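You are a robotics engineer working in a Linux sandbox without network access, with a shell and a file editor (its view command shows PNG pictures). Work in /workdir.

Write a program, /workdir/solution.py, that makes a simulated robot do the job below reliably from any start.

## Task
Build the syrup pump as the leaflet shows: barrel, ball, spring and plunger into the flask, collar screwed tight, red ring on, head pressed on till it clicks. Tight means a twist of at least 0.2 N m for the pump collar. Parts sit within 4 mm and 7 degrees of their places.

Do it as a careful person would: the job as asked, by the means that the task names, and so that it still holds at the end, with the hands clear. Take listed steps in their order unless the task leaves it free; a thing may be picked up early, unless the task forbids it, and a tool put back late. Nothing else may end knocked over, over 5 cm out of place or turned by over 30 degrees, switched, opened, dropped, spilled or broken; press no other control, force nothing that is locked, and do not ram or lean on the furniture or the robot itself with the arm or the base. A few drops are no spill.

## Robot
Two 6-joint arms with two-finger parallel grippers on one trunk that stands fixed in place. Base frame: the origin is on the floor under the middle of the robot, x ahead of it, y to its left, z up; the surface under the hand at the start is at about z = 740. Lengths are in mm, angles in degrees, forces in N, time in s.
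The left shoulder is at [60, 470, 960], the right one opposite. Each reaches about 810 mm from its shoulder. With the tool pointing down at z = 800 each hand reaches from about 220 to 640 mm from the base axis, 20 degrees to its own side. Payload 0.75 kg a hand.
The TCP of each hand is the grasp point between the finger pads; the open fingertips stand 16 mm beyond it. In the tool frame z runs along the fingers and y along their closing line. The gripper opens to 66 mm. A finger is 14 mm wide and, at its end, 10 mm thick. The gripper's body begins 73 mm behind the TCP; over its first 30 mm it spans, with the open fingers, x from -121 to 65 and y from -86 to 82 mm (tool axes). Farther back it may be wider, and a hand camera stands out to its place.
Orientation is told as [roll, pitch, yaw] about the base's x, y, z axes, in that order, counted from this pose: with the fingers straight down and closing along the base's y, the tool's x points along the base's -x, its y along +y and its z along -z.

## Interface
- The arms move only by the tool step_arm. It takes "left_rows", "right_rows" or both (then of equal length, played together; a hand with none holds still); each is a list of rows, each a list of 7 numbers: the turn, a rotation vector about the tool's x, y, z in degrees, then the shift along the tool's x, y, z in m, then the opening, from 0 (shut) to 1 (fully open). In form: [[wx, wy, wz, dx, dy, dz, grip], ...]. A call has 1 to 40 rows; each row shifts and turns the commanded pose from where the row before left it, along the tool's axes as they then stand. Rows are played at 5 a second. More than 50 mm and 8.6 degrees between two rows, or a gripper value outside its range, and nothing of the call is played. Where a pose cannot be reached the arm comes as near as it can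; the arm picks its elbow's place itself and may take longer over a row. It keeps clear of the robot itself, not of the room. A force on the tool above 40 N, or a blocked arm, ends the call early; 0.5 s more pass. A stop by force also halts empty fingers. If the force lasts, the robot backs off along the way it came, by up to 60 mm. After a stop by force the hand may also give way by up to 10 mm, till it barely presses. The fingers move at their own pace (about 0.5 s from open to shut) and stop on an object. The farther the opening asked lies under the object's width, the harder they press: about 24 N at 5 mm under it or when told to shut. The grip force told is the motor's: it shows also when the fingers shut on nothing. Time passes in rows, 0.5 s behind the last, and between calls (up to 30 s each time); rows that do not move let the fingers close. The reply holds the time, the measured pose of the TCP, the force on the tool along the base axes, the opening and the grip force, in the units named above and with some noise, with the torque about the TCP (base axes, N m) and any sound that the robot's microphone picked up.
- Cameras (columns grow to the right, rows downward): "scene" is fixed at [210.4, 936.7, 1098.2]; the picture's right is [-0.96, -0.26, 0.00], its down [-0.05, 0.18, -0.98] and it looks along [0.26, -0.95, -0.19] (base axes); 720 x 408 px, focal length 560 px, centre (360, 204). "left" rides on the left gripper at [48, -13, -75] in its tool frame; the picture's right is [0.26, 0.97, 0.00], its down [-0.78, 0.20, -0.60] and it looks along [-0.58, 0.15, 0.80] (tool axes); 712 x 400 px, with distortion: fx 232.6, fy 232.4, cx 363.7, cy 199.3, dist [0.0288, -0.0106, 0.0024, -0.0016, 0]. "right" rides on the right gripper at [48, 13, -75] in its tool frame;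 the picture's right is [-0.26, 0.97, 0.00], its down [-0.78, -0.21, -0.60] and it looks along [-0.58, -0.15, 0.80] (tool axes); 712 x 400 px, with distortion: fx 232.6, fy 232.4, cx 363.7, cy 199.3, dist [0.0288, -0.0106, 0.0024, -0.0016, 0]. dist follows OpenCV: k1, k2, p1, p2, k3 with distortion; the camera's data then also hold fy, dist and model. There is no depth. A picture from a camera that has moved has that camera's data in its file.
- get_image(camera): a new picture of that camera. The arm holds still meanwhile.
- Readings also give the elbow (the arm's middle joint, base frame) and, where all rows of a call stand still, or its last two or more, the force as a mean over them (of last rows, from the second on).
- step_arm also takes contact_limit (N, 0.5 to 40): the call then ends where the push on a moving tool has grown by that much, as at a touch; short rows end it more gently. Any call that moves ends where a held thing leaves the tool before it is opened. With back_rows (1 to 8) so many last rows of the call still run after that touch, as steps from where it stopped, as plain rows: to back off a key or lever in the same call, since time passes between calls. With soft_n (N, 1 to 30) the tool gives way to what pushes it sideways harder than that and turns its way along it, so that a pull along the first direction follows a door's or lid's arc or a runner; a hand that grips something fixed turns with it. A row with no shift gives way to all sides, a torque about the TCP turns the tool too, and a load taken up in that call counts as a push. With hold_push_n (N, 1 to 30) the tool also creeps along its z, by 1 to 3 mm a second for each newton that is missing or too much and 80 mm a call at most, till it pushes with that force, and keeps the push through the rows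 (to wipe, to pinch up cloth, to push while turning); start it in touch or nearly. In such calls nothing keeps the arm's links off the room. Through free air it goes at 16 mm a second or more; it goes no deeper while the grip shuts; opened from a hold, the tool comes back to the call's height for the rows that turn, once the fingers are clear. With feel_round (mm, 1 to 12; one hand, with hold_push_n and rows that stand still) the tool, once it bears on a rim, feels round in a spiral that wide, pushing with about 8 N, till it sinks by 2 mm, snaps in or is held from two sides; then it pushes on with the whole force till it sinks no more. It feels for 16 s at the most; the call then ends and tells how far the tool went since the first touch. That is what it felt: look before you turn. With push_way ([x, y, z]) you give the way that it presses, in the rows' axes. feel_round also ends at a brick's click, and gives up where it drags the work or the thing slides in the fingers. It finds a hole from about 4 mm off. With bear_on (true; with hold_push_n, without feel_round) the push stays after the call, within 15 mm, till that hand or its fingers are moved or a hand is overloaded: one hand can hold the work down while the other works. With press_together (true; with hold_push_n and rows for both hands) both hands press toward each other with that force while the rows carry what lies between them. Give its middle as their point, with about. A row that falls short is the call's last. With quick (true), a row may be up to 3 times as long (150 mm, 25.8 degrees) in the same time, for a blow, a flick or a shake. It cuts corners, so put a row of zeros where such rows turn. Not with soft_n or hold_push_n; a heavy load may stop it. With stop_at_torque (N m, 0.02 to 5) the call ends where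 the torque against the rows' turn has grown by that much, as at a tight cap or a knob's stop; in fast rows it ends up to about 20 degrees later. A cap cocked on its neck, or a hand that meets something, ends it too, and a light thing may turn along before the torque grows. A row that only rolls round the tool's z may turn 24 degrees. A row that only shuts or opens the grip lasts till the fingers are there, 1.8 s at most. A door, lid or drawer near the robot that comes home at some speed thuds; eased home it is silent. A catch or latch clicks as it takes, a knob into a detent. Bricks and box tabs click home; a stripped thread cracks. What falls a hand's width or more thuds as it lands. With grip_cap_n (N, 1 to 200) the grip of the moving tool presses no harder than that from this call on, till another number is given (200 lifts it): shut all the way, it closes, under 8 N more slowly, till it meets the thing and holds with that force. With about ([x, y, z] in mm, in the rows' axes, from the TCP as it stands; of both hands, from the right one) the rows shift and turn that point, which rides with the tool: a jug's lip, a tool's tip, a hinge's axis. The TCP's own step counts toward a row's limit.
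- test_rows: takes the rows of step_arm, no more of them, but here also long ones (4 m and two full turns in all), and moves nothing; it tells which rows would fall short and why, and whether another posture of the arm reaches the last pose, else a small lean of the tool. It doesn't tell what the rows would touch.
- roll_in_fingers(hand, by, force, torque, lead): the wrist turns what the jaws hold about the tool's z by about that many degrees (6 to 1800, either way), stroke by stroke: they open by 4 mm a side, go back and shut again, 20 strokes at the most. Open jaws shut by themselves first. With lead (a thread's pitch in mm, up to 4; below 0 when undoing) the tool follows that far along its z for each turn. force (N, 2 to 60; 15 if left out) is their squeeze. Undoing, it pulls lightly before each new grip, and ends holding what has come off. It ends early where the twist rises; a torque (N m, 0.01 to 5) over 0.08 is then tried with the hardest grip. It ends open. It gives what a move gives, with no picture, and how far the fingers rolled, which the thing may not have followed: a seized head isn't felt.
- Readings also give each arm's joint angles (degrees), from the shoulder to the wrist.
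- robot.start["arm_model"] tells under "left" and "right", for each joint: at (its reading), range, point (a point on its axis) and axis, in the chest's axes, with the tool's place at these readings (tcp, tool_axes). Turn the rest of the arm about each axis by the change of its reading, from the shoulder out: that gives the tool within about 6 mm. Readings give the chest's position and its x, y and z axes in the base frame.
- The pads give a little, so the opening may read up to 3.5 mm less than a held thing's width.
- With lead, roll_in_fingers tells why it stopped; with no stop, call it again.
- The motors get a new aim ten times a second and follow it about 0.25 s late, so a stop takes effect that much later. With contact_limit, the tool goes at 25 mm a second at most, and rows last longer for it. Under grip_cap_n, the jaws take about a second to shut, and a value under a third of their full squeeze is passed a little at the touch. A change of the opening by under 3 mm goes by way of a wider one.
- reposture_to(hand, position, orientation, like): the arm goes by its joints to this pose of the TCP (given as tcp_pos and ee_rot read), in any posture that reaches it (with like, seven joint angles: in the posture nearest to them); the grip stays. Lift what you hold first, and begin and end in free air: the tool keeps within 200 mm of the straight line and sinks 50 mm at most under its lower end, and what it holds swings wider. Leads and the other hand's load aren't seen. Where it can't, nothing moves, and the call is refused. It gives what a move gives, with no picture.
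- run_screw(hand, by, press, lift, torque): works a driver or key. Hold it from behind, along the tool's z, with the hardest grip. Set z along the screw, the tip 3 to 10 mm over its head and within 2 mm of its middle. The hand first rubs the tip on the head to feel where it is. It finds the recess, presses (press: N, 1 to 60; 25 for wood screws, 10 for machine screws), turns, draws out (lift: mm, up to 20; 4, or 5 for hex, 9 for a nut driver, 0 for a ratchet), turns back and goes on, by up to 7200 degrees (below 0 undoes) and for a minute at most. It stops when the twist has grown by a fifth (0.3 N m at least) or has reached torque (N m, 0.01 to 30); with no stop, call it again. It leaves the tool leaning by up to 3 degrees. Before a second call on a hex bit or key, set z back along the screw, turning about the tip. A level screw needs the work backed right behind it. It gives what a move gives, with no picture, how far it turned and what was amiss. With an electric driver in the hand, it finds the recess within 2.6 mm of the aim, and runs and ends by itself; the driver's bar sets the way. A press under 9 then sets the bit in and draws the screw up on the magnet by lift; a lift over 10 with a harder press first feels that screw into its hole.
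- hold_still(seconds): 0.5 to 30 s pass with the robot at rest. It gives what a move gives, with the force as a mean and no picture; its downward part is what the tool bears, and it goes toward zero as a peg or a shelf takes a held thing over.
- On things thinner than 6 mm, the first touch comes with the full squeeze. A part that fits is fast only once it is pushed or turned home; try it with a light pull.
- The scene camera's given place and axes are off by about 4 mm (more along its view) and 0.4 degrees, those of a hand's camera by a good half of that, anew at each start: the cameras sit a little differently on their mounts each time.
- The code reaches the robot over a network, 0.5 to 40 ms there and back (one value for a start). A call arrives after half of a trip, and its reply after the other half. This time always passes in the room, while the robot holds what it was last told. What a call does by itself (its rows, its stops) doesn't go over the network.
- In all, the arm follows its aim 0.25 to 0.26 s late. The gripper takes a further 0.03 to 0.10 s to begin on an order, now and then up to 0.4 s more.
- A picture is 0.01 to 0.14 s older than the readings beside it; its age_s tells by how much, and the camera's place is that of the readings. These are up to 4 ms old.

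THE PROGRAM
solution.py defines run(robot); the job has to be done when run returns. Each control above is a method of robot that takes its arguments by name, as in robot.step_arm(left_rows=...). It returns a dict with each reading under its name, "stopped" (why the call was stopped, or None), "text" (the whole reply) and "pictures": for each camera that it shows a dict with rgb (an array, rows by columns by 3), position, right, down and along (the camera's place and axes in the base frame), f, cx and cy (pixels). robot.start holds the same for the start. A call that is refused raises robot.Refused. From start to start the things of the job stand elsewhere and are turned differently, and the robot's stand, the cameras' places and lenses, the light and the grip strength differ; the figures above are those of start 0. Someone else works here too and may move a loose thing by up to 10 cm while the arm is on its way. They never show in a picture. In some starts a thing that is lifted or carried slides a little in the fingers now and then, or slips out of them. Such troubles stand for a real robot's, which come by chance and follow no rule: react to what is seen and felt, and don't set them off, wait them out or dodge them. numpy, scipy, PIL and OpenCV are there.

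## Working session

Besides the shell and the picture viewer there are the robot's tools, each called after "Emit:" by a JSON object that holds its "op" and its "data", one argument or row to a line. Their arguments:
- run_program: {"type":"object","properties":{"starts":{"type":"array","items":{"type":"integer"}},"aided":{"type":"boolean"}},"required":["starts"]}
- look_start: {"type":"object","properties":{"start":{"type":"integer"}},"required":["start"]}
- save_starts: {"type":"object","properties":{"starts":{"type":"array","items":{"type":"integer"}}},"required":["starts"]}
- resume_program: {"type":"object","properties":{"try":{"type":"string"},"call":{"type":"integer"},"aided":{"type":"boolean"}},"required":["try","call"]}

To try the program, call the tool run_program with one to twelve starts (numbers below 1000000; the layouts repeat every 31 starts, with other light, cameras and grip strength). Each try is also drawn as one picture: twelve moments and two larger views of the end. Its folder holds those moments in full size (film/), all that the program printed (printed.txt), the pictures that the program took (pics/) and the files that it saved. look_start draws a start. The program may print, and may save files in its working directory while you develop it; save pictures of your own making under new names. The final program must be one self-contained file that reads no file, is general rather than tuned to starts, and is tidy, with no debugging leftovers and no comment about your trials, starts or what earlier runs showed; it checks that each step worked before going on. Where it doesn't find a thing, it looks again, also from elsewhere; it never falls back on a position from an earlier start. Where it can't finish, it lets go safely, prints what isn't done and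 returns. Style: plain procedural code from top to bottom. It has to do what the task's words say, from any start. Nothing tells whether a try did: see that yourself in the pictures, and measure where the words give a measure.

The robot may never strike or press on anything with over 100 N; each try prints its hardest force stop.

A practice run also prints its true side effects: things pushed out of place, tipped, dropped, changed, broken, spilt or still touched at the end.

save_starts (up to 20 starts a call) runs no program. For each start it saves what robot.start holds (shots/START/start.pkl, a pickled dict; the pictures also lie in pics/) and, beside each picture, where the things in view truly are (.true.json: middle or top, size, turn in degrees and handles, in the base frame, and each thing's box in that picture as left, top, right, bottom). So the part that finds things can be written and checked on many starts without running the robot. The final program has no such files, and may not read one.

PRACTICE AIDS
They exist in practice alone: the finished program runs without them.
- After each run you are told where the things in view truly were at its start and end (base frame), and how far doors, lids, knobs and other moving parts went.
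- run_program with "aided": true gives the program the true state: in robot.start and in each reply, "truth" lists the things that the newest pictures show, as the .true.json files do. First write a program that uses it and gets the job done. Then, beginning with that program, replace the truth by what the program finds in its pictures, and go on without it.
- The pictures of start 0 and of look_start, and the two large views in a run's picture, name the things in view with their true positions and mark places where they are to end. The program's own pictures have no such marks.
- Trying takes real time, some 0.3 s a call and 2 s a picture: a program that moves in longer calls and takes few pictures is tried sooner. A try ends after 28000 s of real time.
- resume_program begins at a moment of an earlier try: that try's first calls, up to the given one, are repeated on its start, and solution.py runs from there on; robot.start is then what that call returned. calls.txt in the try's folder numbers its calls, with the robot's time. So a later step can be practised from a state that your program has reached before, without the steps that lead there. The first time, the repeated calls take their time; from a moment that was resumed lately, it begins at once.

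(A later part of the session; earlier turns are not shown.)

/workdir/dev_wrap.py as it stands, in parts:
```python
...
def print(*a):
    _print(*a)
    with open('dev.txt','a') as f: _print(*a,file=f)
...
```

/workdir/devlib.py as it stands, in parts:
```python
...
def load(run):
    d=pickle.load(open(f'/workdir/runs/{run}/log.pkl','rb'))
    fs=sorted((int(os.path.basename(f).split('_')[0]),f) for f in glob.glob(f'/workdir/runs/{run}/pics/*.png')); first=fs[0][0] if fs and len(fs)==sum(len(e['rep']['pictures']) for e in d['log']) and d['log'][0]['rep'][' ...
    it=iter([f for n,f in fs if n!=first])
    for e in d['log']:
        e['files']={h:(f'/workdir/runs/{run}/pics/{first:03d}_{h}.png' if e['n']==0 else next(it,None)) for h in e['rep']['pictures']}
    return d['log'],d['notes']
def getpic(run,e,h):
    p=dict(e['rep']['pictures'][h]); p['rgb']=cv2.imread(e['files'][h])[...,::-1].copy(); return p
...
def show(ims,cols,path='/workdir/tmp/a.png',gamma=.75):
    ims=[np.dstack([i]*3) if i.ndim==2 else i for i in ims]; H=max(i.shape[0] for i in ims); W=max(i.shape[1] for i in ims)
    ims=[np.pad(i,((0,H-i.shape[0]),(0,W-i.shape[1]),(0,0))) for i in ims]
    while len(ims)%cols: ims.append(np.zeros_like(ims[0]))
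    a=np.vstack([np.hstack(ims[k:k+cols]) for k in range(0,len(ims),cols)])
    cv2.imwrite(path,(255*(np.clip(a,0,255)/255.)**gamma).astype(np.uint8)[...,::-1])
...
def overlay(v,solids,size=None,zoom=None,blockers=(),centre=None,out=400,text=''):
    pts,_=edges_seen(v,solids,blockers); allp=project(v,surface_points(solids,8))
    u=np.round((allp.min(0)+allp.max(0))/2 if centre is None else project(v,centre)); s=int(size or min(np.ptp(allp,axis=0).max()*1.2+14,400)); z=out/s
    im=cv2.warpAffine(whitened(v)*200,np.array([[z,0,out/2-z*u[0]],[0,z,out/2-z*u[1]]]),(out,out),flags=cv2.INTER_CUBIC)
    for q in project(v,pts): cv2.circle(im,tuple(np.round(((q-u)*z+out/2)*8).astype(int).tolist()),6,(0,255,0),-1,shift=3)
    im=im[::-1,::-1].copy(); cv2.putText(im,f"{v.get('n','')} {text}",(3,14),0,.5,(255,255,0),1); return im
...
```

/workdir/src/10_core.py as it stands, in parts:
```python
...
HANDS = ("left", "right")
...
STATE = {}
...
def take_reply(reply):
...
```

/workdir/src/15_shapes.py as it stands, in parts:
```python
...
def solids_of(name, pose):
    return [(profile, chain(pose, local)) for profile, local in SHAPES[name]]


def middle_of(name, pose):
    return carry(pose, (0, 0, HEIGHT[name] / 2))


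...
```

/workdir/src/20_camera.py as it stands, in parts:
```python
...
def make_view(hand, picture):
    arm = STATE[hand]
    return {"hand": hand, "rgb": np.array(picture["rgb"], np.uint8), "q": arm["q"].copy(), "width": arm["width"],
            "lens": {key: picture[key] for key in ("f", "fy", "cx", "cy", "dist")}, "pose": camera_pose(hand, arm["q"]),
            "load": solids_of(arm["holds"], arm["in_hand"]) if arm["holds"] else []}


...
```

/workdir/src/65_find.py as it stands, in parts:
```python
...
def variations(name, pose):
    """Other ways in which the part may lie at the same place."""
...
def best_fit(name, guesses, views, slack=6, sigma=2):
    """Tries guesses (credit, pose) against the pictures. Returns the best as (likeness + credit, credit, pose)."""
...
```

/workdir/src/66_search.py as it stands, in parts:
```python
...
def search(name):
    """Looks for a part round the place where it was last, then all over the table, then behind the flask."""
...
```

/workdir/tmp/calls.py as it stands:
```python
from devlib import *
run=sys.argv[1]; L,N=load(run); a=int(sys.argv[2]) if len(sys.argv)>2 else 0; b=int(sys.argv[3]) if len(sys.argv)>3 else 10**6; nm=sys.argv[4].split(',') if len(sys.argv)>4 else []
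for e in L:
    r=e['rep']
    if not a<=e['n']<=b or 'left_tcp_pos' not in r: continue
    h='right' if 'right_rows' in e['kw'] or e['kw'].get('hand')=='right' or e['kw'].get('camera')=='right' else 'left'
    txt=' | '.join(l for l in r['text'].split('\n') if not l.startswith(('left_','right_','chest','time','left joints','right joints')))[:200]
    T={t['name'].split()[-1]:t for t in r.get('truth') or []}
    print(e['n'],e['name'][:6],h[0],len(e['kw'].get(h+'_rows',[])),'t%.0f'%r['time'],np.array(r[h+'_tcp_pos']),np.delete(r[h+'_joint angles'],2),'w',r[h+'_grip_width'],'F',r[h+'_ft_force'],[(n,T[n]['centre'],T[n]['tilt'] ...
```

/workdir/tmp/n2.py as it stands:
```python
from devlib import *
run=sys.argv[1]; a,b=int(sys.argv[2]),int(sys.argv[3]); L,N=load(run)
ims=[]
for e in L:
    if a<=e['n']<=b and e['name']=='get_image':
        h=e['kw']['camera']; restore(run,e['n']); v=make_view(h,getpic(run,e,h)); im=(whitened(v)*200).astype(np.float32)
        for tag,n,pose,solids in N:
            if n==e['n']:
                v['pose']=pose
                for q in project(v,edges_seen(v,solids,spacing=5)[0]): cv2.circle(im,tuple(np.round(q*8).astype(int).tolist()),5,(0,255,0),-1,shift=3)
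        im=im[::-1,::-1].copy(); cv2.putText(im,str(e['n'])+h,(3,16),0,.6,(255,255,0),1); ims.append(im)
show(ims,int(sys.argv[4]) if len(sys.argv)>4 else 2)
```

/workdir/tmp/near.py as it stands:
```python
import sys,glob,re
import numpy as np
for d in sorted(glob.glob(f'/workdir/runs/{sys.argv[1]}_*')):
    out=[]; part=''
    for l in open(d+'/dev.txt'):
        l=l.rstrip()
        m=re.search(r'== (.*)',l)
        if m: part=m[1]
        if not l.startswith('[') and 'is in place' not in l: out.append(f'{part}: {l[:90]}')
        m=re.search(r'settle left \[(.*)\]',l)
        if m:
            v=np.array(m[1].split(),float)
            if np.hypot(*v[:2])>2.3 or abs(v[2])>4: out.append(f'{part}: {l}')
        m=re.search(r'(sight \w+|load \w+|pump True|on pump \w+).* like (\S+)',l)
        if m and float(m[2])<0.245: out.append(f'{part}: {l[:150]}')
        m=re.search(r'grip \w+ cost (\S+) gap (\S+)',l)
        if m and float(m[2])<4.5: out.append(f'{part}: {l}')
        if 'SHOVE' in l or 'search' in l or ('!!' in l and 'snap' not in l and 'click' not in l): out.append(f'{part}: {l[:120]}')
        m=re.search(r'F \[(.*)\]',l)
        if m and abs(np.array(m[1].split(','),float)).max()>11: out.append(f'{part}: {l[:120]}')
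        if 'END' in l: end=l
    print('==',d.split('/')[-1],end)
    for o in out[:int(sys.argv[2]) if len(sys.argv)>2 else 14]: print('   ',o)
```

```bash
cd /workdir; sed -n '/add collar/,/tighten/p' runs/047_start229/dev.txt | cut -c1-200; python3 tmp/near.py 047 8 | grep -v 'load ring\|load ball'
```

```text
[263 353s] == add collar
[271 366s] sight collar moved [0.18 1.21 0.32] ax [ 0.   -0.26  0.97] like 0.49
[271 366s] grip right cost 8.4 gap 13.9 pinch (10, 43) tilt 5
[275 372s] settle left [1.22 0.59 1.09]
[280 377s] load collar like 0.66 d [-0.97 -0.01  0.42] lean 13.9>17.0 y 0.0 w 41.8 <err [ 2.1 -2.1 -0.2] tilt 18/15>
[280 377s] took collar [('right', 41.8, 32.9)]
[280 377s] put down right
[284 388s] load collar like 0.50 d [-0.18 -0.2   0.17] lean 17.0>17.4 y 0.3 w 41.8 <err [ 3.1 -0.9  2.1] tilt 0/3>
[287 392s] let go collar held at [-0.2   1.54  2.91] F [2.9, 5.7, -0.1]
[297 408s] sight collar moved [-15.27 -13.43   9.42] ax [ 0.99 -0.   -0.14] like 0.25
[297 408s] grip left cost 7.6 gap 18.7 pinch (10, 43) tilt 0
[304 419s] sight collar moved [-0.21 14.51 -2.24] ax [ 0.99 -0.   -0.12] like 0.26
[304 419s] grip left cost 5.6 gap 18.5 pinch (10, 43) tilt 0
the fingers missed the collar
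[311 429s] regain
[319 438s] sight collar moved [-1.38  6.29 -3.44] ax [ 1.   -0.01 -0.08] like 0.24
[319 438s] grip left cost 5.5 gap 18.2 pinch (10, 43) tilt 0
the fingers missed the collar
[327 449s] regain
[336 458s] sight collar moved [-15.45 -11.84   2.72] ax [ 0.97 -0.   -0.23] like 0.32
[336 458s] grip left cost 6.5 gap 25.2 pinch (10, 43) tilt 5
the fingers missed the collar
[343 470s] regain
[351 478s] sight collar moved [ -6.45 -13.88  -0.68] ax [ 0.97 -0.01 -0.24] like 0.37
[351 478s] grip left cost 6.1 gap 20.9 pinch (10, 43) tilt 5
[355 484s] settle left [-0.21 -1.46  1.49]
the fingers missed the collar
[360 490s] regain
[369 501s] sight collar moved [-12.75  -3.42  -1.62] ax [ 0.81 -0.   -0.59] like 0.33
[369 501s] grip left cost 10.3 gap 30.0 pinch (10, 43) tilt 30
the fingers missed the collar
[375 510s] regain
[383 519s] sight collar moved [-5.1  14.1   0.36] ax [ 0.9   0.   -0.43] like 0.31
[383 519s] grip left cost 7.9 gap 25.8 pinch (10, 43) tilt 30
the fingers missed the collar
[389 530s] regain
[398 541s] sight collar moved [-15.61  -6.13  -0.56] ax [ 0.09  1.   -0.01] like 0.26
[398 541s] grip None
there is no way to get at the collar
[398 541s] regain
the collar is not where it was
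[412 590s] regain
[412 590s] search collar
[432 615s]   -> [311.92   1.91 758.  ] ax[-0.  0.  1.]
[439 628s] sight collar moved [ 0.83 -0.11  0.29] ax [-0. -0.  1.] like 0.47
[439 628s] grip left cost 0.5 gap 18.6 pinch (10, 43) tilt 0
[449 640s] load collar like 0.50 d [-0.14  0.17 -0.33] lean 0.5>0.5 y 0.1 w 41.8 <err [ 3.7 -3.   0.2] tilt 0/0>
[449 640s] took collar [('left', 41.8, 33.1)]
[449 640s] put on collar lean 1 angle 150 end 143
[456 652s] load collar like 0.69 d [-0.23 -0.03  0.42] lean 0.5>0.5 y 0.0 w 41.8 <err [ 3.3 -2.7 -0.5] tilt 0/0>
[456 652s] pump True d [ 0.33 -0.09  0.07] like 0.36 [-0.01 -0.    1.  ]
[475 673s] load collar like 0.40 d [-0.02 -0.01 -0.04] lean 0.5>-0.1 y -0.0 w 41.8 <err [ 3.2 -2.8 -1.1] tilt 0/0>
[475 673s] let go collar held at [ 1.43 -0.65  1.01] F [1.5, -0.1, 1.7]
[485 683s] pump True d [ 0.4  -1.26 -0.09] like 0.38 [-0.01 -0.01  1.  ]
[485 683s] on pump collar True at [  0.48   0.48 143.93] tilt 0.9 yaw 1.7 like 0.51 <true d[0. 0.] low 144.0 tilt 0 relyaw 49>
[485 683s] == tighten
== 047_start213 [831 1159s] END cpu 140
    add barrel: the flask was not where it had been
    add spring: the spring is not where it was
    add spring: [251 355s] search spring
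    add spring: the spring is not where it was
    add spring: [336 473s] search spring
    add spring: [363 511s] sight spring moved [ 0.17 -0.4   0.01] ax [-0.99  0.15 -0.  ] like 0.23
== 047_start223 [767 1065s] END cpu 138
    add barrel: [77 117s] grip left cost 5.8 gap 4.4 pinch (122, 23.5) tilt 5
    add barrel: [85 131s] !! step_arm None stopped in row 1 (left hand): the held thing left the tool; the commanded pose is now the mea
    add barrel: [86 131s] load barrel like 0.12 d [10.02 -0.15  3.06] lean 81.5>106.0 y -0.1 w 0.0 <err [-1.7 14.3 39.8] tilt 111/86>
    add barrel: [93 144s] load barrel like -0.01 d [ 0.16 -1.04 -0.04] lean 106.0>105.9 y -0.1 w 0.0 <err [159.7 219.9 216.4] tilt 0/86>
    add barrel: the flask was not where it had been
    add barrel: the barrel has slipped out of the fingers
    add barrel: [149 223s] search barrel
    add plunger: [404 570s] load plunger like 0.20 d [-0.41 -0.    0.57] lean -40.0>-39.5 y -0.5 w 8.7 <err [-1.1  1.9 -0.6] tilt 1/0>
== 047_start224 [598 810s] END cpu 118
== 047_start225 [587 788s] END cpu 107
== 047_start226 [722 1034s] END cpu 142
== 047_start227 [611 845s] END cpu 113
    add barrel: [104 166s] load barrel like 0.21 d [ 0.11  0.48 -1.67] lean 105.9>93.4 y -0.5 w 22.5 <err [ 4.4 -7.1  4. ] tilt 12/1>
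    add spring: the spring is not where it was
    add spring: [159 240s] search spring
== 047_start228 [606 859s] END cpu 113
== 047_start229 [758 1044s] END cpu 215
    add spring: [183 262s] settle left [ 0.47 -2.77  2.08]
    add collar: the fingers missed the collar
    add collar: [319 438s] sight collar moved [-1.38  6.29 -3.44] ax [ 1.   -0.01 -0.08] like 0.24
    add collar: the fingers missed the collar
    add collar: the fingers missed the collar
    add collar: the fingers missed the collar
    add collar: the fingers missed the collar
    add collar: the fingers missed the collar
== 047_start230 [604 802s] END cpu 103
== 047_start231 [619 838s] END cpu 115
== 047_start232 [610 828s] END cpu 114
    add plunger: [223 299s] settle left [-1.91 -1.29 -0.73]
    add head: the head is not where it was
    add head: [489 634s] search head
== 047_start233 [644 861s] END cpu 111
```

```bash
cd /workdir; ./py tmp/calls.py 047_start229 283 312 collar | cut -c1-200; ./py tmp/n2.py 047_start229 290 352 3
```

```text
283 step_a r 1 t388 [279.5  62.4 793.5] [ 62.3  50.3  63.7  18.2  58.2 115.4] w 41.8 F [-2.6, -4.1, 1.4] [('collar', [277.0, 67.0, 783.0], 3)] 
285 step_a r 6 t390 [279.   61.4 773.5] [ 62.3  52.   64.6  18.7  55.6 114.2] w 41.8 F [0.0, 1.4, 1.7] [('collar', [276.0, 66.0, 763.0], 3)] 
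286 step_a r 8 t392 [279.3  62.4 769.2] [ 62.3  52.7  64.1  19.1  55.5 113.8] w 41.8 F [-4.5, -8.2, 6.9] [('collar', [277.0, 67.0, 759.0], 3)] 
287 step_a r 1 t392 [279.7  62.8 769.2] [ 62.3  52.7  64.2  19.   55.3 113.7] w 41.8 F [2.9, 5.7, -0.1] [('collar', [277.0, 67.0, 759.0], 3)] 
288 step_a r 2 t394 [279.   61.9 769.2] [ 62.3  52.7  64.1  18.9  55.7 113.8] w 54.8 F [-2.4, -3.8, 0.5] [('collar', [277.0, 68.0, 758.0], 0)] 
289 step_a r 8 t396 [279.7  60.8 803.9] [ 62.2  49.3  63.5  17.9  59.7 115.1] w 54.8 F [1.6, -0.1, -3.3] [('collar', [277.0, 68.0, 758.0], 0)] 
290 step_a r 18 t401 [ 332.9 -381.2 1014.7] [ 18.1 -12.1 111.9   0.   81.4  18.1] w 54.8 F [4.6, 2.6, 1.0] [('collar', [277.0, 68.0, 758.0], 0)] 
291 step_a l 2 t402 [ 330.6  381.7 1013.2] [ 18.3 -12.5 112.6  -0.4  81.   18.3] w 65.6 F [0.7, 0.2, 0.3] [('collar', [277.0, 68.0, 758.0], 0)] 
292 step_a l 15 t406 [285.1  28.7 812. ] [64.3 39.5 78.8 -3.5 63.3 22.2] w 65.6 F [-1.8, 5.3, 1.8] [('collar', [280.0, 62.0, 758.0], 0)] 
293 step_a l 1 t406 [285.1  28.4 811.9] [64.3 39.5 78.8 -3.5 63.3 22.2] w 65.6 F [-1.8, 5.2, 1.4] [('collar', [309.0, 5.0, 758.0], 0)] 
295 step_a l 4 t408 [315.6  86.6 811.1] [57.6 33.6 90.  -3.4 57.8 15.4] w 65.6 F [3.1, -5.7, -2.3] [('collar', [309.0, 5.0, 758.0], 0)] 
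296 step_a l 1 t408 [315.6  86.7 811.1] [57.6 33.6 90.1 -3.4 57.8 15.4] w 65.6 F [3.0, -5.1, -1.5] [('collar', [309.0, 5.0, 758.0], 0)] 
298 step_a l 2 t411 [315.6  86.8 811.3] [57.5 33.6 90.1 -3.4 57.8 15.4] w 65.6 F [1.8, -4.7, -1.8] [('collar', [309.0, 5.0, 758.0], 0)] 
299 step_a l 22 t416 [299.7  55.6 822.4] [  61.2   35.6   83.9   -3.5   62.2 -119.4] w 65.6 F [-3.1, 5.7, 0.4] [('collar', [309.0, 5.0, 758.0], 0)] 
300 step_a l 1 t417 [299.7  55.5 822.4] [  61.2   35.6   83.9   -3.5   62.2 -119.4] w 65.6 F [-2.5, 4.9, 1.5] [('collar', [309.0, 5.0, 758.0], 0)] 
302 step_a l 5 t418 [224.   56.3 821.8] [  69.7   30.1   94.    -3.4   57.5 -111.1] w 65.6 F [3.0, -6.0, -1.2] [('collar', [309.0, 5.0, 758.0], 0)] 
303 step_a l 1 t419 [223.9  56.4 821.8] [  69.7   30.1   94.1   -3.4   57.5 -111.1] w 65.6 F [1.6, -5.5, -2.1] [('collar', [309.0, 5.0, 758.0], 0)] 
305 step_a l 2 t421 [223.8  57.3 821.6] [  69.7   30.    94.3   -3.5   57.3 -111.1] w 58.2 F [2.2, -4.9, -2.4] [('collar', [309.0, 5.0, 758.0], 0)] 
306 repost l 0 t422 [223.7  57.5 821.7] [  69.7   30.    94.3   -3.5   57.4 -111.1] w 58.2 F [-0.6, 0.7, -1.1] [('collar', [309.0, 5.0, 758.0], 0)] 
307 step_a l 4 t424 [260.7  68.3 810.5] [  64.7   31.9   93.4   -3.5   56.3 -116. ] w 58.2 F [-2.7, 3.6, 1.1] [('collar', [309.0, 5.0, 758.0], 0)] 
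308 step_a l 6 t425 [261.1  71.2 783.4] [  64.5   34.8   94.5   -3.6   52.4 -116.1] w 58.2 F [0.4, -1.2, 2.2] [('collar', [309.0, 5.0, 758.0], 0)] 
309 step_a l 5 t427 [261.6  69.7 774.6] [  64.5   36.    94.1   -3.5   51.5 -116.5] w 58.2 F [-2.5, 4.3, 0.3] [('collar', [309.0, 5.0, 758.0], 0)] 
310 step_a l 2 t428 [262.1  68.4 774.8] [  64.5   36.    94.1   -3.5   51.2 -116.5] w 0.0 F [-0.2, 2.2, 1.2] [('collar', [309.0, 5.0, 758.0], 0)] 
311 step_a l 2 t429 [261.9  68.9 774.8] [  64.5   36.    94.1   -3.5   51.4 -116.5] w 58.6 F [-0.9, 3.0, 1.0] [('collar', [309.0, 5.0, 758.0], 0)] 
312 step_a l 8 t431 [262.9  69.5 810.1] [  64.5   32.    93.4   -3.7   56.2 -116.6] w 58.6 F [0.0, 0.1, -2.1] [('collar', [309.0, 5.0, 758.0], 0)] 
```

View /workdir/tmp/a.png

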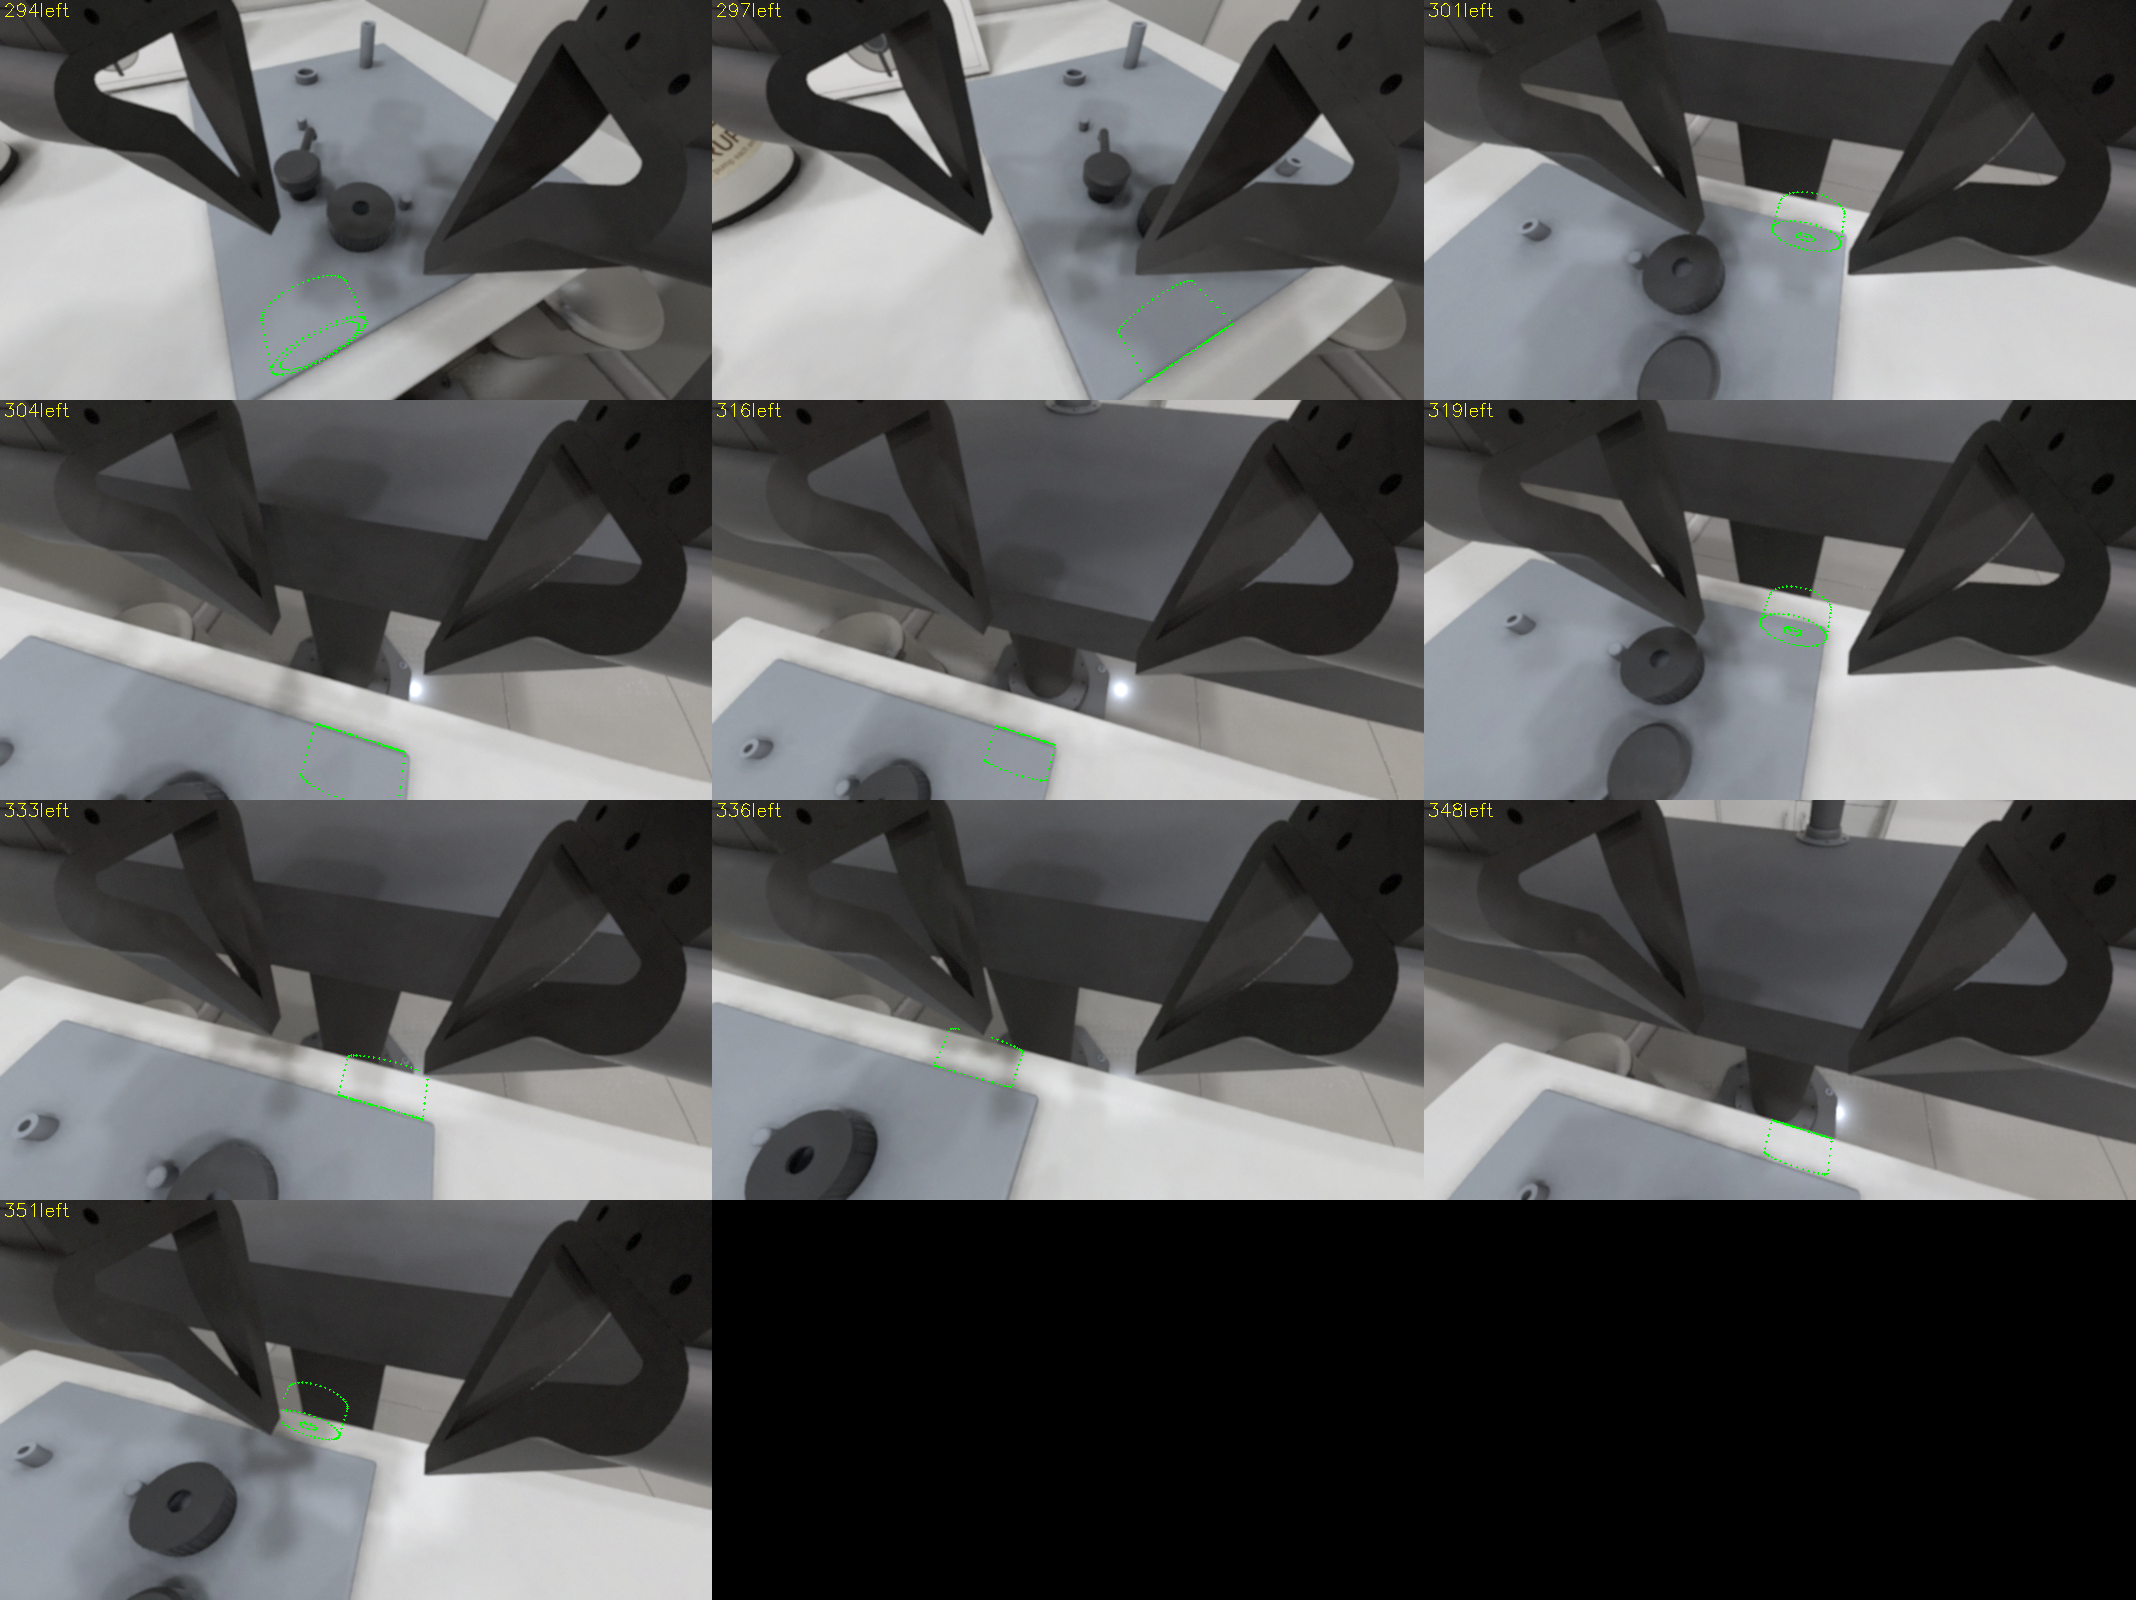

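```bash
cd /workdir; cat > tmp/sightstat.py <<'EOF'
import glob,re,sys
import numpy as np
np.set_printoptions(precision=2,suppress=True,linewidth=200)
R={}
for d in sorted(glob.glob('/workdir/runs/0[3-9]*_start*')):
    if int(d.split('/')[-1][:3])<int(sys.argv[1]): continue
    try: lines=open(d+'/dev.txt').read().split('\n')
    except: continue
    for l in lines:
        m=re.search(r'\[(\d+) .*sight (\w+) moved \[(.*?)\] ax \[(.*?)\] like (\S+)',l)
        if m:
            at=np.array(m[3].split(),float); ax=np.array(m[4].split(),float)
            R.setdefault((m[2],abs(ax[2])>.7),[]).append((float(m[5]),round(np.linalg.norm(at),1),d.split('/')[-1],int(m[1])))
for k,v in sorted(R.items()):
    a=np.array([x[:2] for x in v]); print(k,len(v),np.percentile(a[:,0],[0,5,50,95,100]),np.percentile(a[:,1],[50,90,95,100]))
    print('     low',sorted(v)[:4]); print('     far',[x for x in v if x[1]>8])
EOF
python3 tmp/sightstat.py 33; cat tmp/gone3.py
```

```text
('ball', np.True_) 101 [0.42 0.43 0.48 0.54 0.55] [1.7 3.2 4.5 5.1]
     low [(0.42, np.float64(3.2), '035_start121', 111), (0.42, np.float64(3.9), '033_start97', 138), (0.43, np.float64(0.3), '047_start228', 121), (0.43, np.float64(0.8), '043_start207', 129)]
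     far []
('barrel', np.False_) 120 [0.36 0.42 0.51 0.57 0.58] [2.   4.31 5.22 9.3 ]
     low [(0.36, np.float64(3.7), '033_start89', 55), (0.37, np.float64(3.7), '046_start213', 77), (0.4, np.float64(2.3), '033_start97', 76), (0.41, np.float64(1.5), '035_start140', 76)]
     far [(0.42, np.float64(9.2), '034_start125', 77), (0.53, np.float64(9.3), '047_start225', 105)]
('collar', np.False_) 8 [0.24 0.24 0.29 0.36 0.37] [15.15 20.51 21.45 22.4 ]
     low [(0.24, np.float64(7.3), '047_start229', 319), (0.25, np.float64(22.4), '047_start229', 297), (0.26, np.float64(14.7), '047_start229', 304), (0.26, np.float64(16.8), '047_start229', 398)]
     far [(0.25, np.float64(22.4), '047_start229', 297), (0.26, np.float64(14.7), '047_start229', 304), (0.32, np.float64(19.7), '047_start229', 336), (0.37, np.float64(15.3), '047_start229', 351), (0.33, np.float64(13.3), '047_start229', 369), (0.31, np.float64(15.0), '047_start229', 383), (0.26, np.float64(16.8), '047_start229', 398)]
('collar', np.True_) 114 [0.44 0.45 0.5  0.56 0.57] [2.1  3.47 3.73 6.3 ]
     low [(0.44, np.float64(2.4), '035_start153', 245), (0.44, np.float64(3.4), '034_start126', 188), (0.45, np.float64(2.2), '045_start208', 104), (0.45, np.float64(2.4), '043_start210', 218)]
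     far []
('head', np.False_) 5 [0.34 0.36 0.44 0.45 0.45] [1.6  8.24 8.42 8.6 ]
     low [(0.34, np.float64(7.7), '035_start142', 449), (0.44, np.float64(1.1), '046_start211', 547), (0.44, np.float64(1.6), '035_start149', 438), (0.44, np.float64(8.6), '043_start204', 470)]
     far [(0.44, np.float64(8.6), '043_start204', 470)]
('head', np.True_) 106 [0.35 0.43 0.5  0.56 0.58] [2.2 3.5 4.6 6.2]
     low [(0.35, np.float64(3.9), '034_start130', 471), (0.41, np.float64(3.4), '046_start217', 533), (0.42, np.float64(1.8), '046_start222', 555), (0.42, np.float64(4.7), '033_start97', 542)]
     far []
('plunger', np.True_) 108 [0.25 0.37 0.47 0.55 0.59] [2.2  3.8  4.23 5.7 ]
     low [(0.25, np.float64(2.7), '033_start97', 239), (0.36, np.float64(1.2), '046_start211', 241), (0.36, np.float64(3.2), '035_start92', 220), (0.37, np.float64(0.8), '047_start223', 375)]
     far []
('ring', np.True_) 72 [0.28 0.55 0.58 0.61 0.63] [1.2  2.6  2.75 3.1 ]
     low [(0.28, np.float64(0.1), '034_start133', 509), (0.53, np.float64(2.6), '047_start213', 717), (0.54, np.float64(0.9), '034_start137', 364), (0.54, np.float64(1.8), '047_start232', 448)]
     far []
('spring', np.False_) 16 [0.23 0.23 0.3  0.41 0.43] [ 1.4   5.65  7.85 12.8 ]
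     low [(0.23, np.float64(0.4), '047_start213', 363), (0.23, np.float64(0.7), '043_start200', 144), (0.25, np.float64(0.7), '033_start103', 119), (0.26, np.float64(1.0), '033_start89', 143)]
     far [(0.38, np.float64(12.8), '043_start203', 160)]
('spring', np.True_) 103 [0.31 0.36 0.47 0.55 0.62] [1.4 4.1 4.9 9.8]
     low [(0.31, np.float64(0.2), '047_start229', 176), (0.31, np.float64(0.3), '035_start148', 191), (0.33, np.float64(2.3), '043_start201', 127), (0.34, np.float64(3.1), '034_start139', 119)]
     far [(0.37, np.float64(9.8), '035_start143', 166), (0.62, np.float64(8.4), '043_start205', 162)]
import sys; sys.path.insert(0,'/workdir')
from devlib import *
import re
rng=np.random.default_rng(0); rows=[]
for d in sorted(glob.glob('/workdir/runs/034_*')+glob.glob('/workdir/runs/033_*')):
    run=os.path.basename(d); D=pickle.load(open(d+'/log.pkl','rb')); L,N=load(run); txt=open(d+'/dev.txt').read()
    loads={n:s for tag,n,p,s in N if tag.startswith('load')}; pumps={n:s for tag,n,p,s in N if tag=='pump'}
    ns=sorted(pumps); letgo={int(m[1]):m[2] for m in re.finditer(r'\[(\d+) \d+s\] let go (\w+)',txt)}
    for n in sorted([n for n in letgo if letgo[n]=="barrel"]):
        if L[n]['name']!='get_image': continue
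        s=[s for s in D['snaps'] if s[0]<=n and s[1]=='pump'][-1]; STATE.clear(); STATE.update(s[2]); e=L[n]; h='left'
        P=pumps[s[0]]; shift_thing('flask',P[0][1][0]-STATE['things']['flask'][0])
        take_reply([x for x in L[:n] if 'left_tcp_pos' in x['rep']][-1]['rep']); v=make_view(h,getpic(run,e,h))
        if n in loads: v['load']=[(p,relative(tool_pose(h),f)) for p,f in loads[n]]
        out=[]
        for k in range(2):
            sh=np.zeros(3) if k==0 else rng.uniform(50,100)*heading(rng.uniform(0,360))
            S=[(p,moved(f,sh)) for p,f in pump_solids()]; loose=[x for m in STATE['unchecked'] for x in solids_of(m,moved(STATE['things'][m],sh))]
            out+=[len(edges_seen(v,S,loose,5)[0]),best_shift([v],S,shifts_within((8,8,0),2),2.5,loose)[0]]
            top=S[1:] or S
            out+=[best_shift([v],top,shifts_within((2,2,0),1),1.2,loose+S[:len(S)>1])[0]]
        rows.append((run,n,letgo.get(n,'look'),*out))
for k in ("barrel",):
    A=np.array([r[3:] for r in rows if r[2]==k]); print(k,len(A),'count',A[:,0].min(),'all',np.sort(A[:,1])[:4],'top',np.sort(A[:,2])[:4],np.median(A[:,2]).round(2),'neg all',np.percentile(A[:,4],[50,90]),'neg top',np.percentile(A[:,5],[50,90]))
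print(sorted((r[3],round(r[4],2)) for r in rows if r[2]=='barrel'))
```

```bash
cd /workdir; sed -n '/add spring/,/add plunger/p' runs/047_start213/dev.txt | cut -c1-200;  sed -n '/add spring/,/add plunger/p' runs/047_start227/dev.txt | cut -c1-200; for r in 213 227; do ./py - <<EOF
from devlib import *
run='047_start$r'; d=pickle.load(open(f'/workdir/runs/{run}/log.pkl','rb'))
for n,t,s in d['snaps']:
    if t=='sight spring':
        tr=[x for e in d['log'][:n+1] for x in e['rep'].get('truth') or [] if 'spring' in x['name']][-1]
        print(n,middle_of('spring',s['things']['spring']),s['things']['spring'][1][:,2],tr['centre'],tr['yaw'],tr['tilt'])
EOF
done
```

```text
[243 342s] == add spring
the spring is not where it was
[251 355s] regain
[251 355s] search spring
[327 457s]   -> [ 251.52 -279.96  747.6 ] ax[-0.1  1.   0. ]
the spring is not where it was
[335 471s] regain
[336 473s] search spring
[356 495s]   -> [ 254.63 -273.99  747.61] ax[-0.99  0.17 -0.  ]
[363 511s] sight spring moved [ 0.17 -0.4   0.01] ax [-0.99  0.15 -0.  ] like 0.23
[363 511s] grip right cost 14.2 gap 14.3 pinch (22, 15.2) tilt 35
[371 522s] load spring like 0.32 d [ 0.06 -0.    0.  ] lean 125.2>125.2 y 0.0 w 14.5 <err [-1.8 -4.  -0.2] tilt 90/93>
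[371 522s] took spring [('right', 14.5, 33.0)]
[371 522s] put down right
[375 534s] load spring like 0.46 d [-0.   -0.02 -2.  ] lean -54.8>-54.8 y -0.0 w 14.5 <err [ 3.  -5.8  2.9] tilt 1/178>
[378 538s] let go spring held at [0.74 0.17 3.77] F [0.3, -0.1, -0.7]
[389 557s] sight spring moved [-0.25  0.78  0.  ] ax [-0.  0.  1.] like 0.55
[389 557s] grip left cost 1.0 gap 30.0 pinch (22, 15.2) tilt 5
[397 569s] load spring like 0.35 d [-0.04  0.06 -0.  ] lean -4.8>-4.8 y -0.0 w 14.4 <err [ 2.1 -5.8 -0.5] tilt 0/180>
[397 569s] took spring [('left', 14.4, 33.0)]
[397 569s] put on spring lean -5 angle 330 end 143
[403 578s] load spring like 0.43 d [-0.23  0.09 -0.  ] lean -4.8>-4.8 y -0.0 w 14.4 <err [ 7.  -8.5  0. ] tilt 0/180>
[403 578s] pump True d [0.03 0.   0.1 ] like 0.56 
[413 587s] settle left [ 0.99 -1.1  -0.78]
[417 591s] load spring like 0.44 d [-0.   -0.08  0.  ] lean -4.8>-4.8 y -0.0 w 14.4 <err [ 7.4 -8.6  0.3] tilt 0/180>
[417 591s] let go spring held at [ 1.02 -0.56 43.3 ] F [-2.1, 1.8, 0.7]
[424 600s] bore [1.   0.18]
[424 600s] in bore spring True <true d[ 1. -1.] low 99.0 tilt 180 relyaw 142>
the spring is in place
[424 600s] == add plunger
[150 225s] == add spring
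the spring is not where it was
[158 235s] regain
[159 240s] search spring
[179 262s]   -> [ 253.23 -144.81  747.61] ax[1.   0.07 0.  ]
[187 279s] sight spring moved [-0.78 -0.67  0.  ] ax [1.   0.06 0.  ] like 0.31
[187 279s] grip right cost 16.5 gap 8.2 pinch (22, 15.2) tilt 35
[199 292s] load spring like 0.42 d [ 0.07 -0.07  2.  ] lean -54.8>-54.8 y 0.0 w 14.2 <err [ 4.5  2.3 -2.3] tilt 90/90>
[199 292s] took spring [('right', 14.2, 32.8)]
[199 292s] put down right
[202 302s] load spring like 0.53 d [ 0.25 -0.    0.  ] lean -54.8>-54.8 y 0.0 w 14.2 <err [4.  5.1 0.5] tilt 1/179>
[206 308s] let go spring held at [1.22 1.13 0.1 ] F [1.5, 2.5, -1.0]
[218 326s] sight spring moved [ 4.09 -2.04  0.  ] ax [-0.  0.  1.] like 0.47
[218 326s] grip left cost 0.0 gap 30.0 pinch (22, 15.2) tilt 0
[227 339s] load spring like 0.30 d [-0.03 -0.16  0.  ] lean 0.3>0.3 y 0.0 w 14.5 <err [ 6.1  2.6 -1.2] tilt 1/179>
[227 339s] took spring [('left', 14.5, 33.7)]
[227 339s] put on spring lean 0 angle 150 end 141
[233 348s] load spring like 0.44 d [-1.06 -0.21  0.  ] lean 0.3>0.3 y 0.0 w 14.5 <err [3.9 1.5 0.9] tilt 0/179>
[233 348s] pump True d [ 0.02 -0.02  0.24] like 0.55 
[239 355s] load spring like 0.39 d [0.07 0.04 0.  ] lean 0.3>0.3 y 0.0 w 14.5 <err [3.4 0.9 1.1] tilt 0/180>
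[239 355s] let go spring held at [-0.    0.33 41.97] F [-0.1, -1.2, 2.8]
[246 362s] bore [1.   0.21]
[246 362s] in bore spring True <true d[1. 0.] low 99.0 tilt 180 relyaw -133>
the spring is in place
[246 362s] == add plunger
251 [208.54 -82.21 747.6 ] [1.   0.01 0.  ] [256.0, -269.0, 747.0] 88.0 90
335 [ 251.52 -279.96  747.6 ] [-0.1  1.   0. ] [256.0, -269.0, 747.0] 88.0 90
363 [ 254.63 -273.99  747.61] [-0.99  0.17 -0.  ] [256.0, -269.0, 747.0] 88.0 90
389 [319.19 -55.   763.  ] [0. 0. 1.] [316.0, -49.0, 763.0] -123.0 180
158 [ 253.07 -145.64  747.61] [-0.98 -0.2   0.  ] [247.0, -148.0, 747.0] 96.0 90
187 [ 253.23 -144.81  747.61] [1.   0.07 0.  ] [247.0, -148.0, 747.0] 96.0 90
218 [329.06  50.   763.  ] [0. 0. 1.] [326.0, 46.0, 763.0] -150.0 180
```

```bash
cd /workdir; cat > tmp/spv.py <<'EOF'
from devlib import *
def views(run,L,ns):
    V=[]
    for n in ns:
        e=L[n]; take_reply([x for x in L if x['n']<=n and 'left_tcp_pos' in x['rep']][-1]['rep'])
        h=e['kw']['camera']; v=make_view(h,getpic(run,e,h)); v['n']=n; V.append(v)
    return V
def close_sets(pattern,name='spring'):
    for d in sorted(glob.glob('/workdir/runs/'+pattern)):
        run=os.path.basename(d)
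        if not os.path.exists(d+'/log.pkl'): continue
        D=pickle.load(open(d+'/log.pkl','rb')); L=None
        for n,t,s in D['snaps']:
            if t=='sight '+name:
                L=L or load(run)[0]
                tr=[x for e in L[:n+1] for x in e['rep'].get('truth') or [] if name in x['name']]
                ns=[e['n'] for e in L[:n+1] if e['name']=='get_image'][-2:]
                yield run,L,n,ns,s,(tr[-1] if tr else None)
def enter(run,L,s):
    import copy
    STATE.clear(); STATE.update(copy.deepcopy(s))
    for h in HANDS: STATE[h]['first picture']=getpic(run,L[0],h)
if __name__=='__main__':
    ims=[]
    for run,L,n,ns,s,tr in close_sets('04[3-9]*'):
        if tr and 45<tr['tilt']<135:
            enter(run,L,s); V=views(run,L,ns); p=STATE['things']['spring']
            guesses=[(0.03,p)]+[(0,q) for q in variations('spring',p)]
            score,credit,pose=best_fit('spring',guesses,V,14,3.5)
            print(run,n,'like %.2f'%(score-credit),middle_of('spring',pose),tr['centre'],pose[1][:,2],tr['yaw'])
            ims+=[overlay(v,solids_of('spring',pose),size=110,out=300,text=f'{run[-3:]} {score-credit:.2f}') for v in V]
    show(ims,6)
EOF
./py tmp/spv.py
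```

```text
043_start200 144 like 0.30 [ 321.69 -187.23  749.47] [319.0, -186.0, 747.0] [-0.02  1.   -0.  ] -180.0
043_start200 166 like 0.33 [295.61  50.39 756.53] [295.0, 50.0, 755.0] [0.94 0.35 0.  ] 110.0
043_start203 141 like 0.04 [ 325.43 -176.71  750.61] [398.0, -187.0, 748.0] [ 0.23  0.97 -0.  ] -149.0
043_start203 160 like 0.38 [ 401.58 -188.19  746.26] [398.0, -187.0, 748.0] [-0.51  0.86  0.  ] -149.0
043_start203 165 like 0.31 [ 400.9  -186.99  746.78] [398.0, -187.0, 748.0] [-0.51  0.86 -0.  ] -149.0
046_start221 220 like 0.34 [ 272.98 -287.51  749.67] [275.0, -289.0, 747.0] [-0.05 -1.   -0.  ] 0.0
047_start213 251 like 0.05 [235.59 -75.04 748.57] [256.0, -269.0, 747.0] [1. 0. 0.] 88.0
047_start213 335 like 0.19 [ 259.18 -275.84  750.35] [256.0, -269.0, 747.0] [ 1.   -0.01  0.  ] 88.0
047_start213 363 like 0.24 [ 254.8  -274.4   746.61] [256.0, -269.0, 747.0] [-0.99  0.15 -0.  ] 88.0
047_start224 186 like 0.43 [252.74 -92.13 749.51] [247.0, -96.0, 747.0] [ 1.   -0.01  0.  ] -92.0
047_start227 158 like 0.20 [ 250.6  -145.17  750.91] [247.0, -148.0, 747.0] [-0.97 -0.23 -0.  ] 96.0
047_start227 187 like 0.29 [ 252.45 -145.48  746.43] [247.0, -148.0, 747.0] [1.   0.06 0.  ] 96.0
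047_start231 194 like 0.42 [ 322.2  -182.31  745.37] [318.0, -186.0, 747.0] [-0. -1. -0.] 180.0
```

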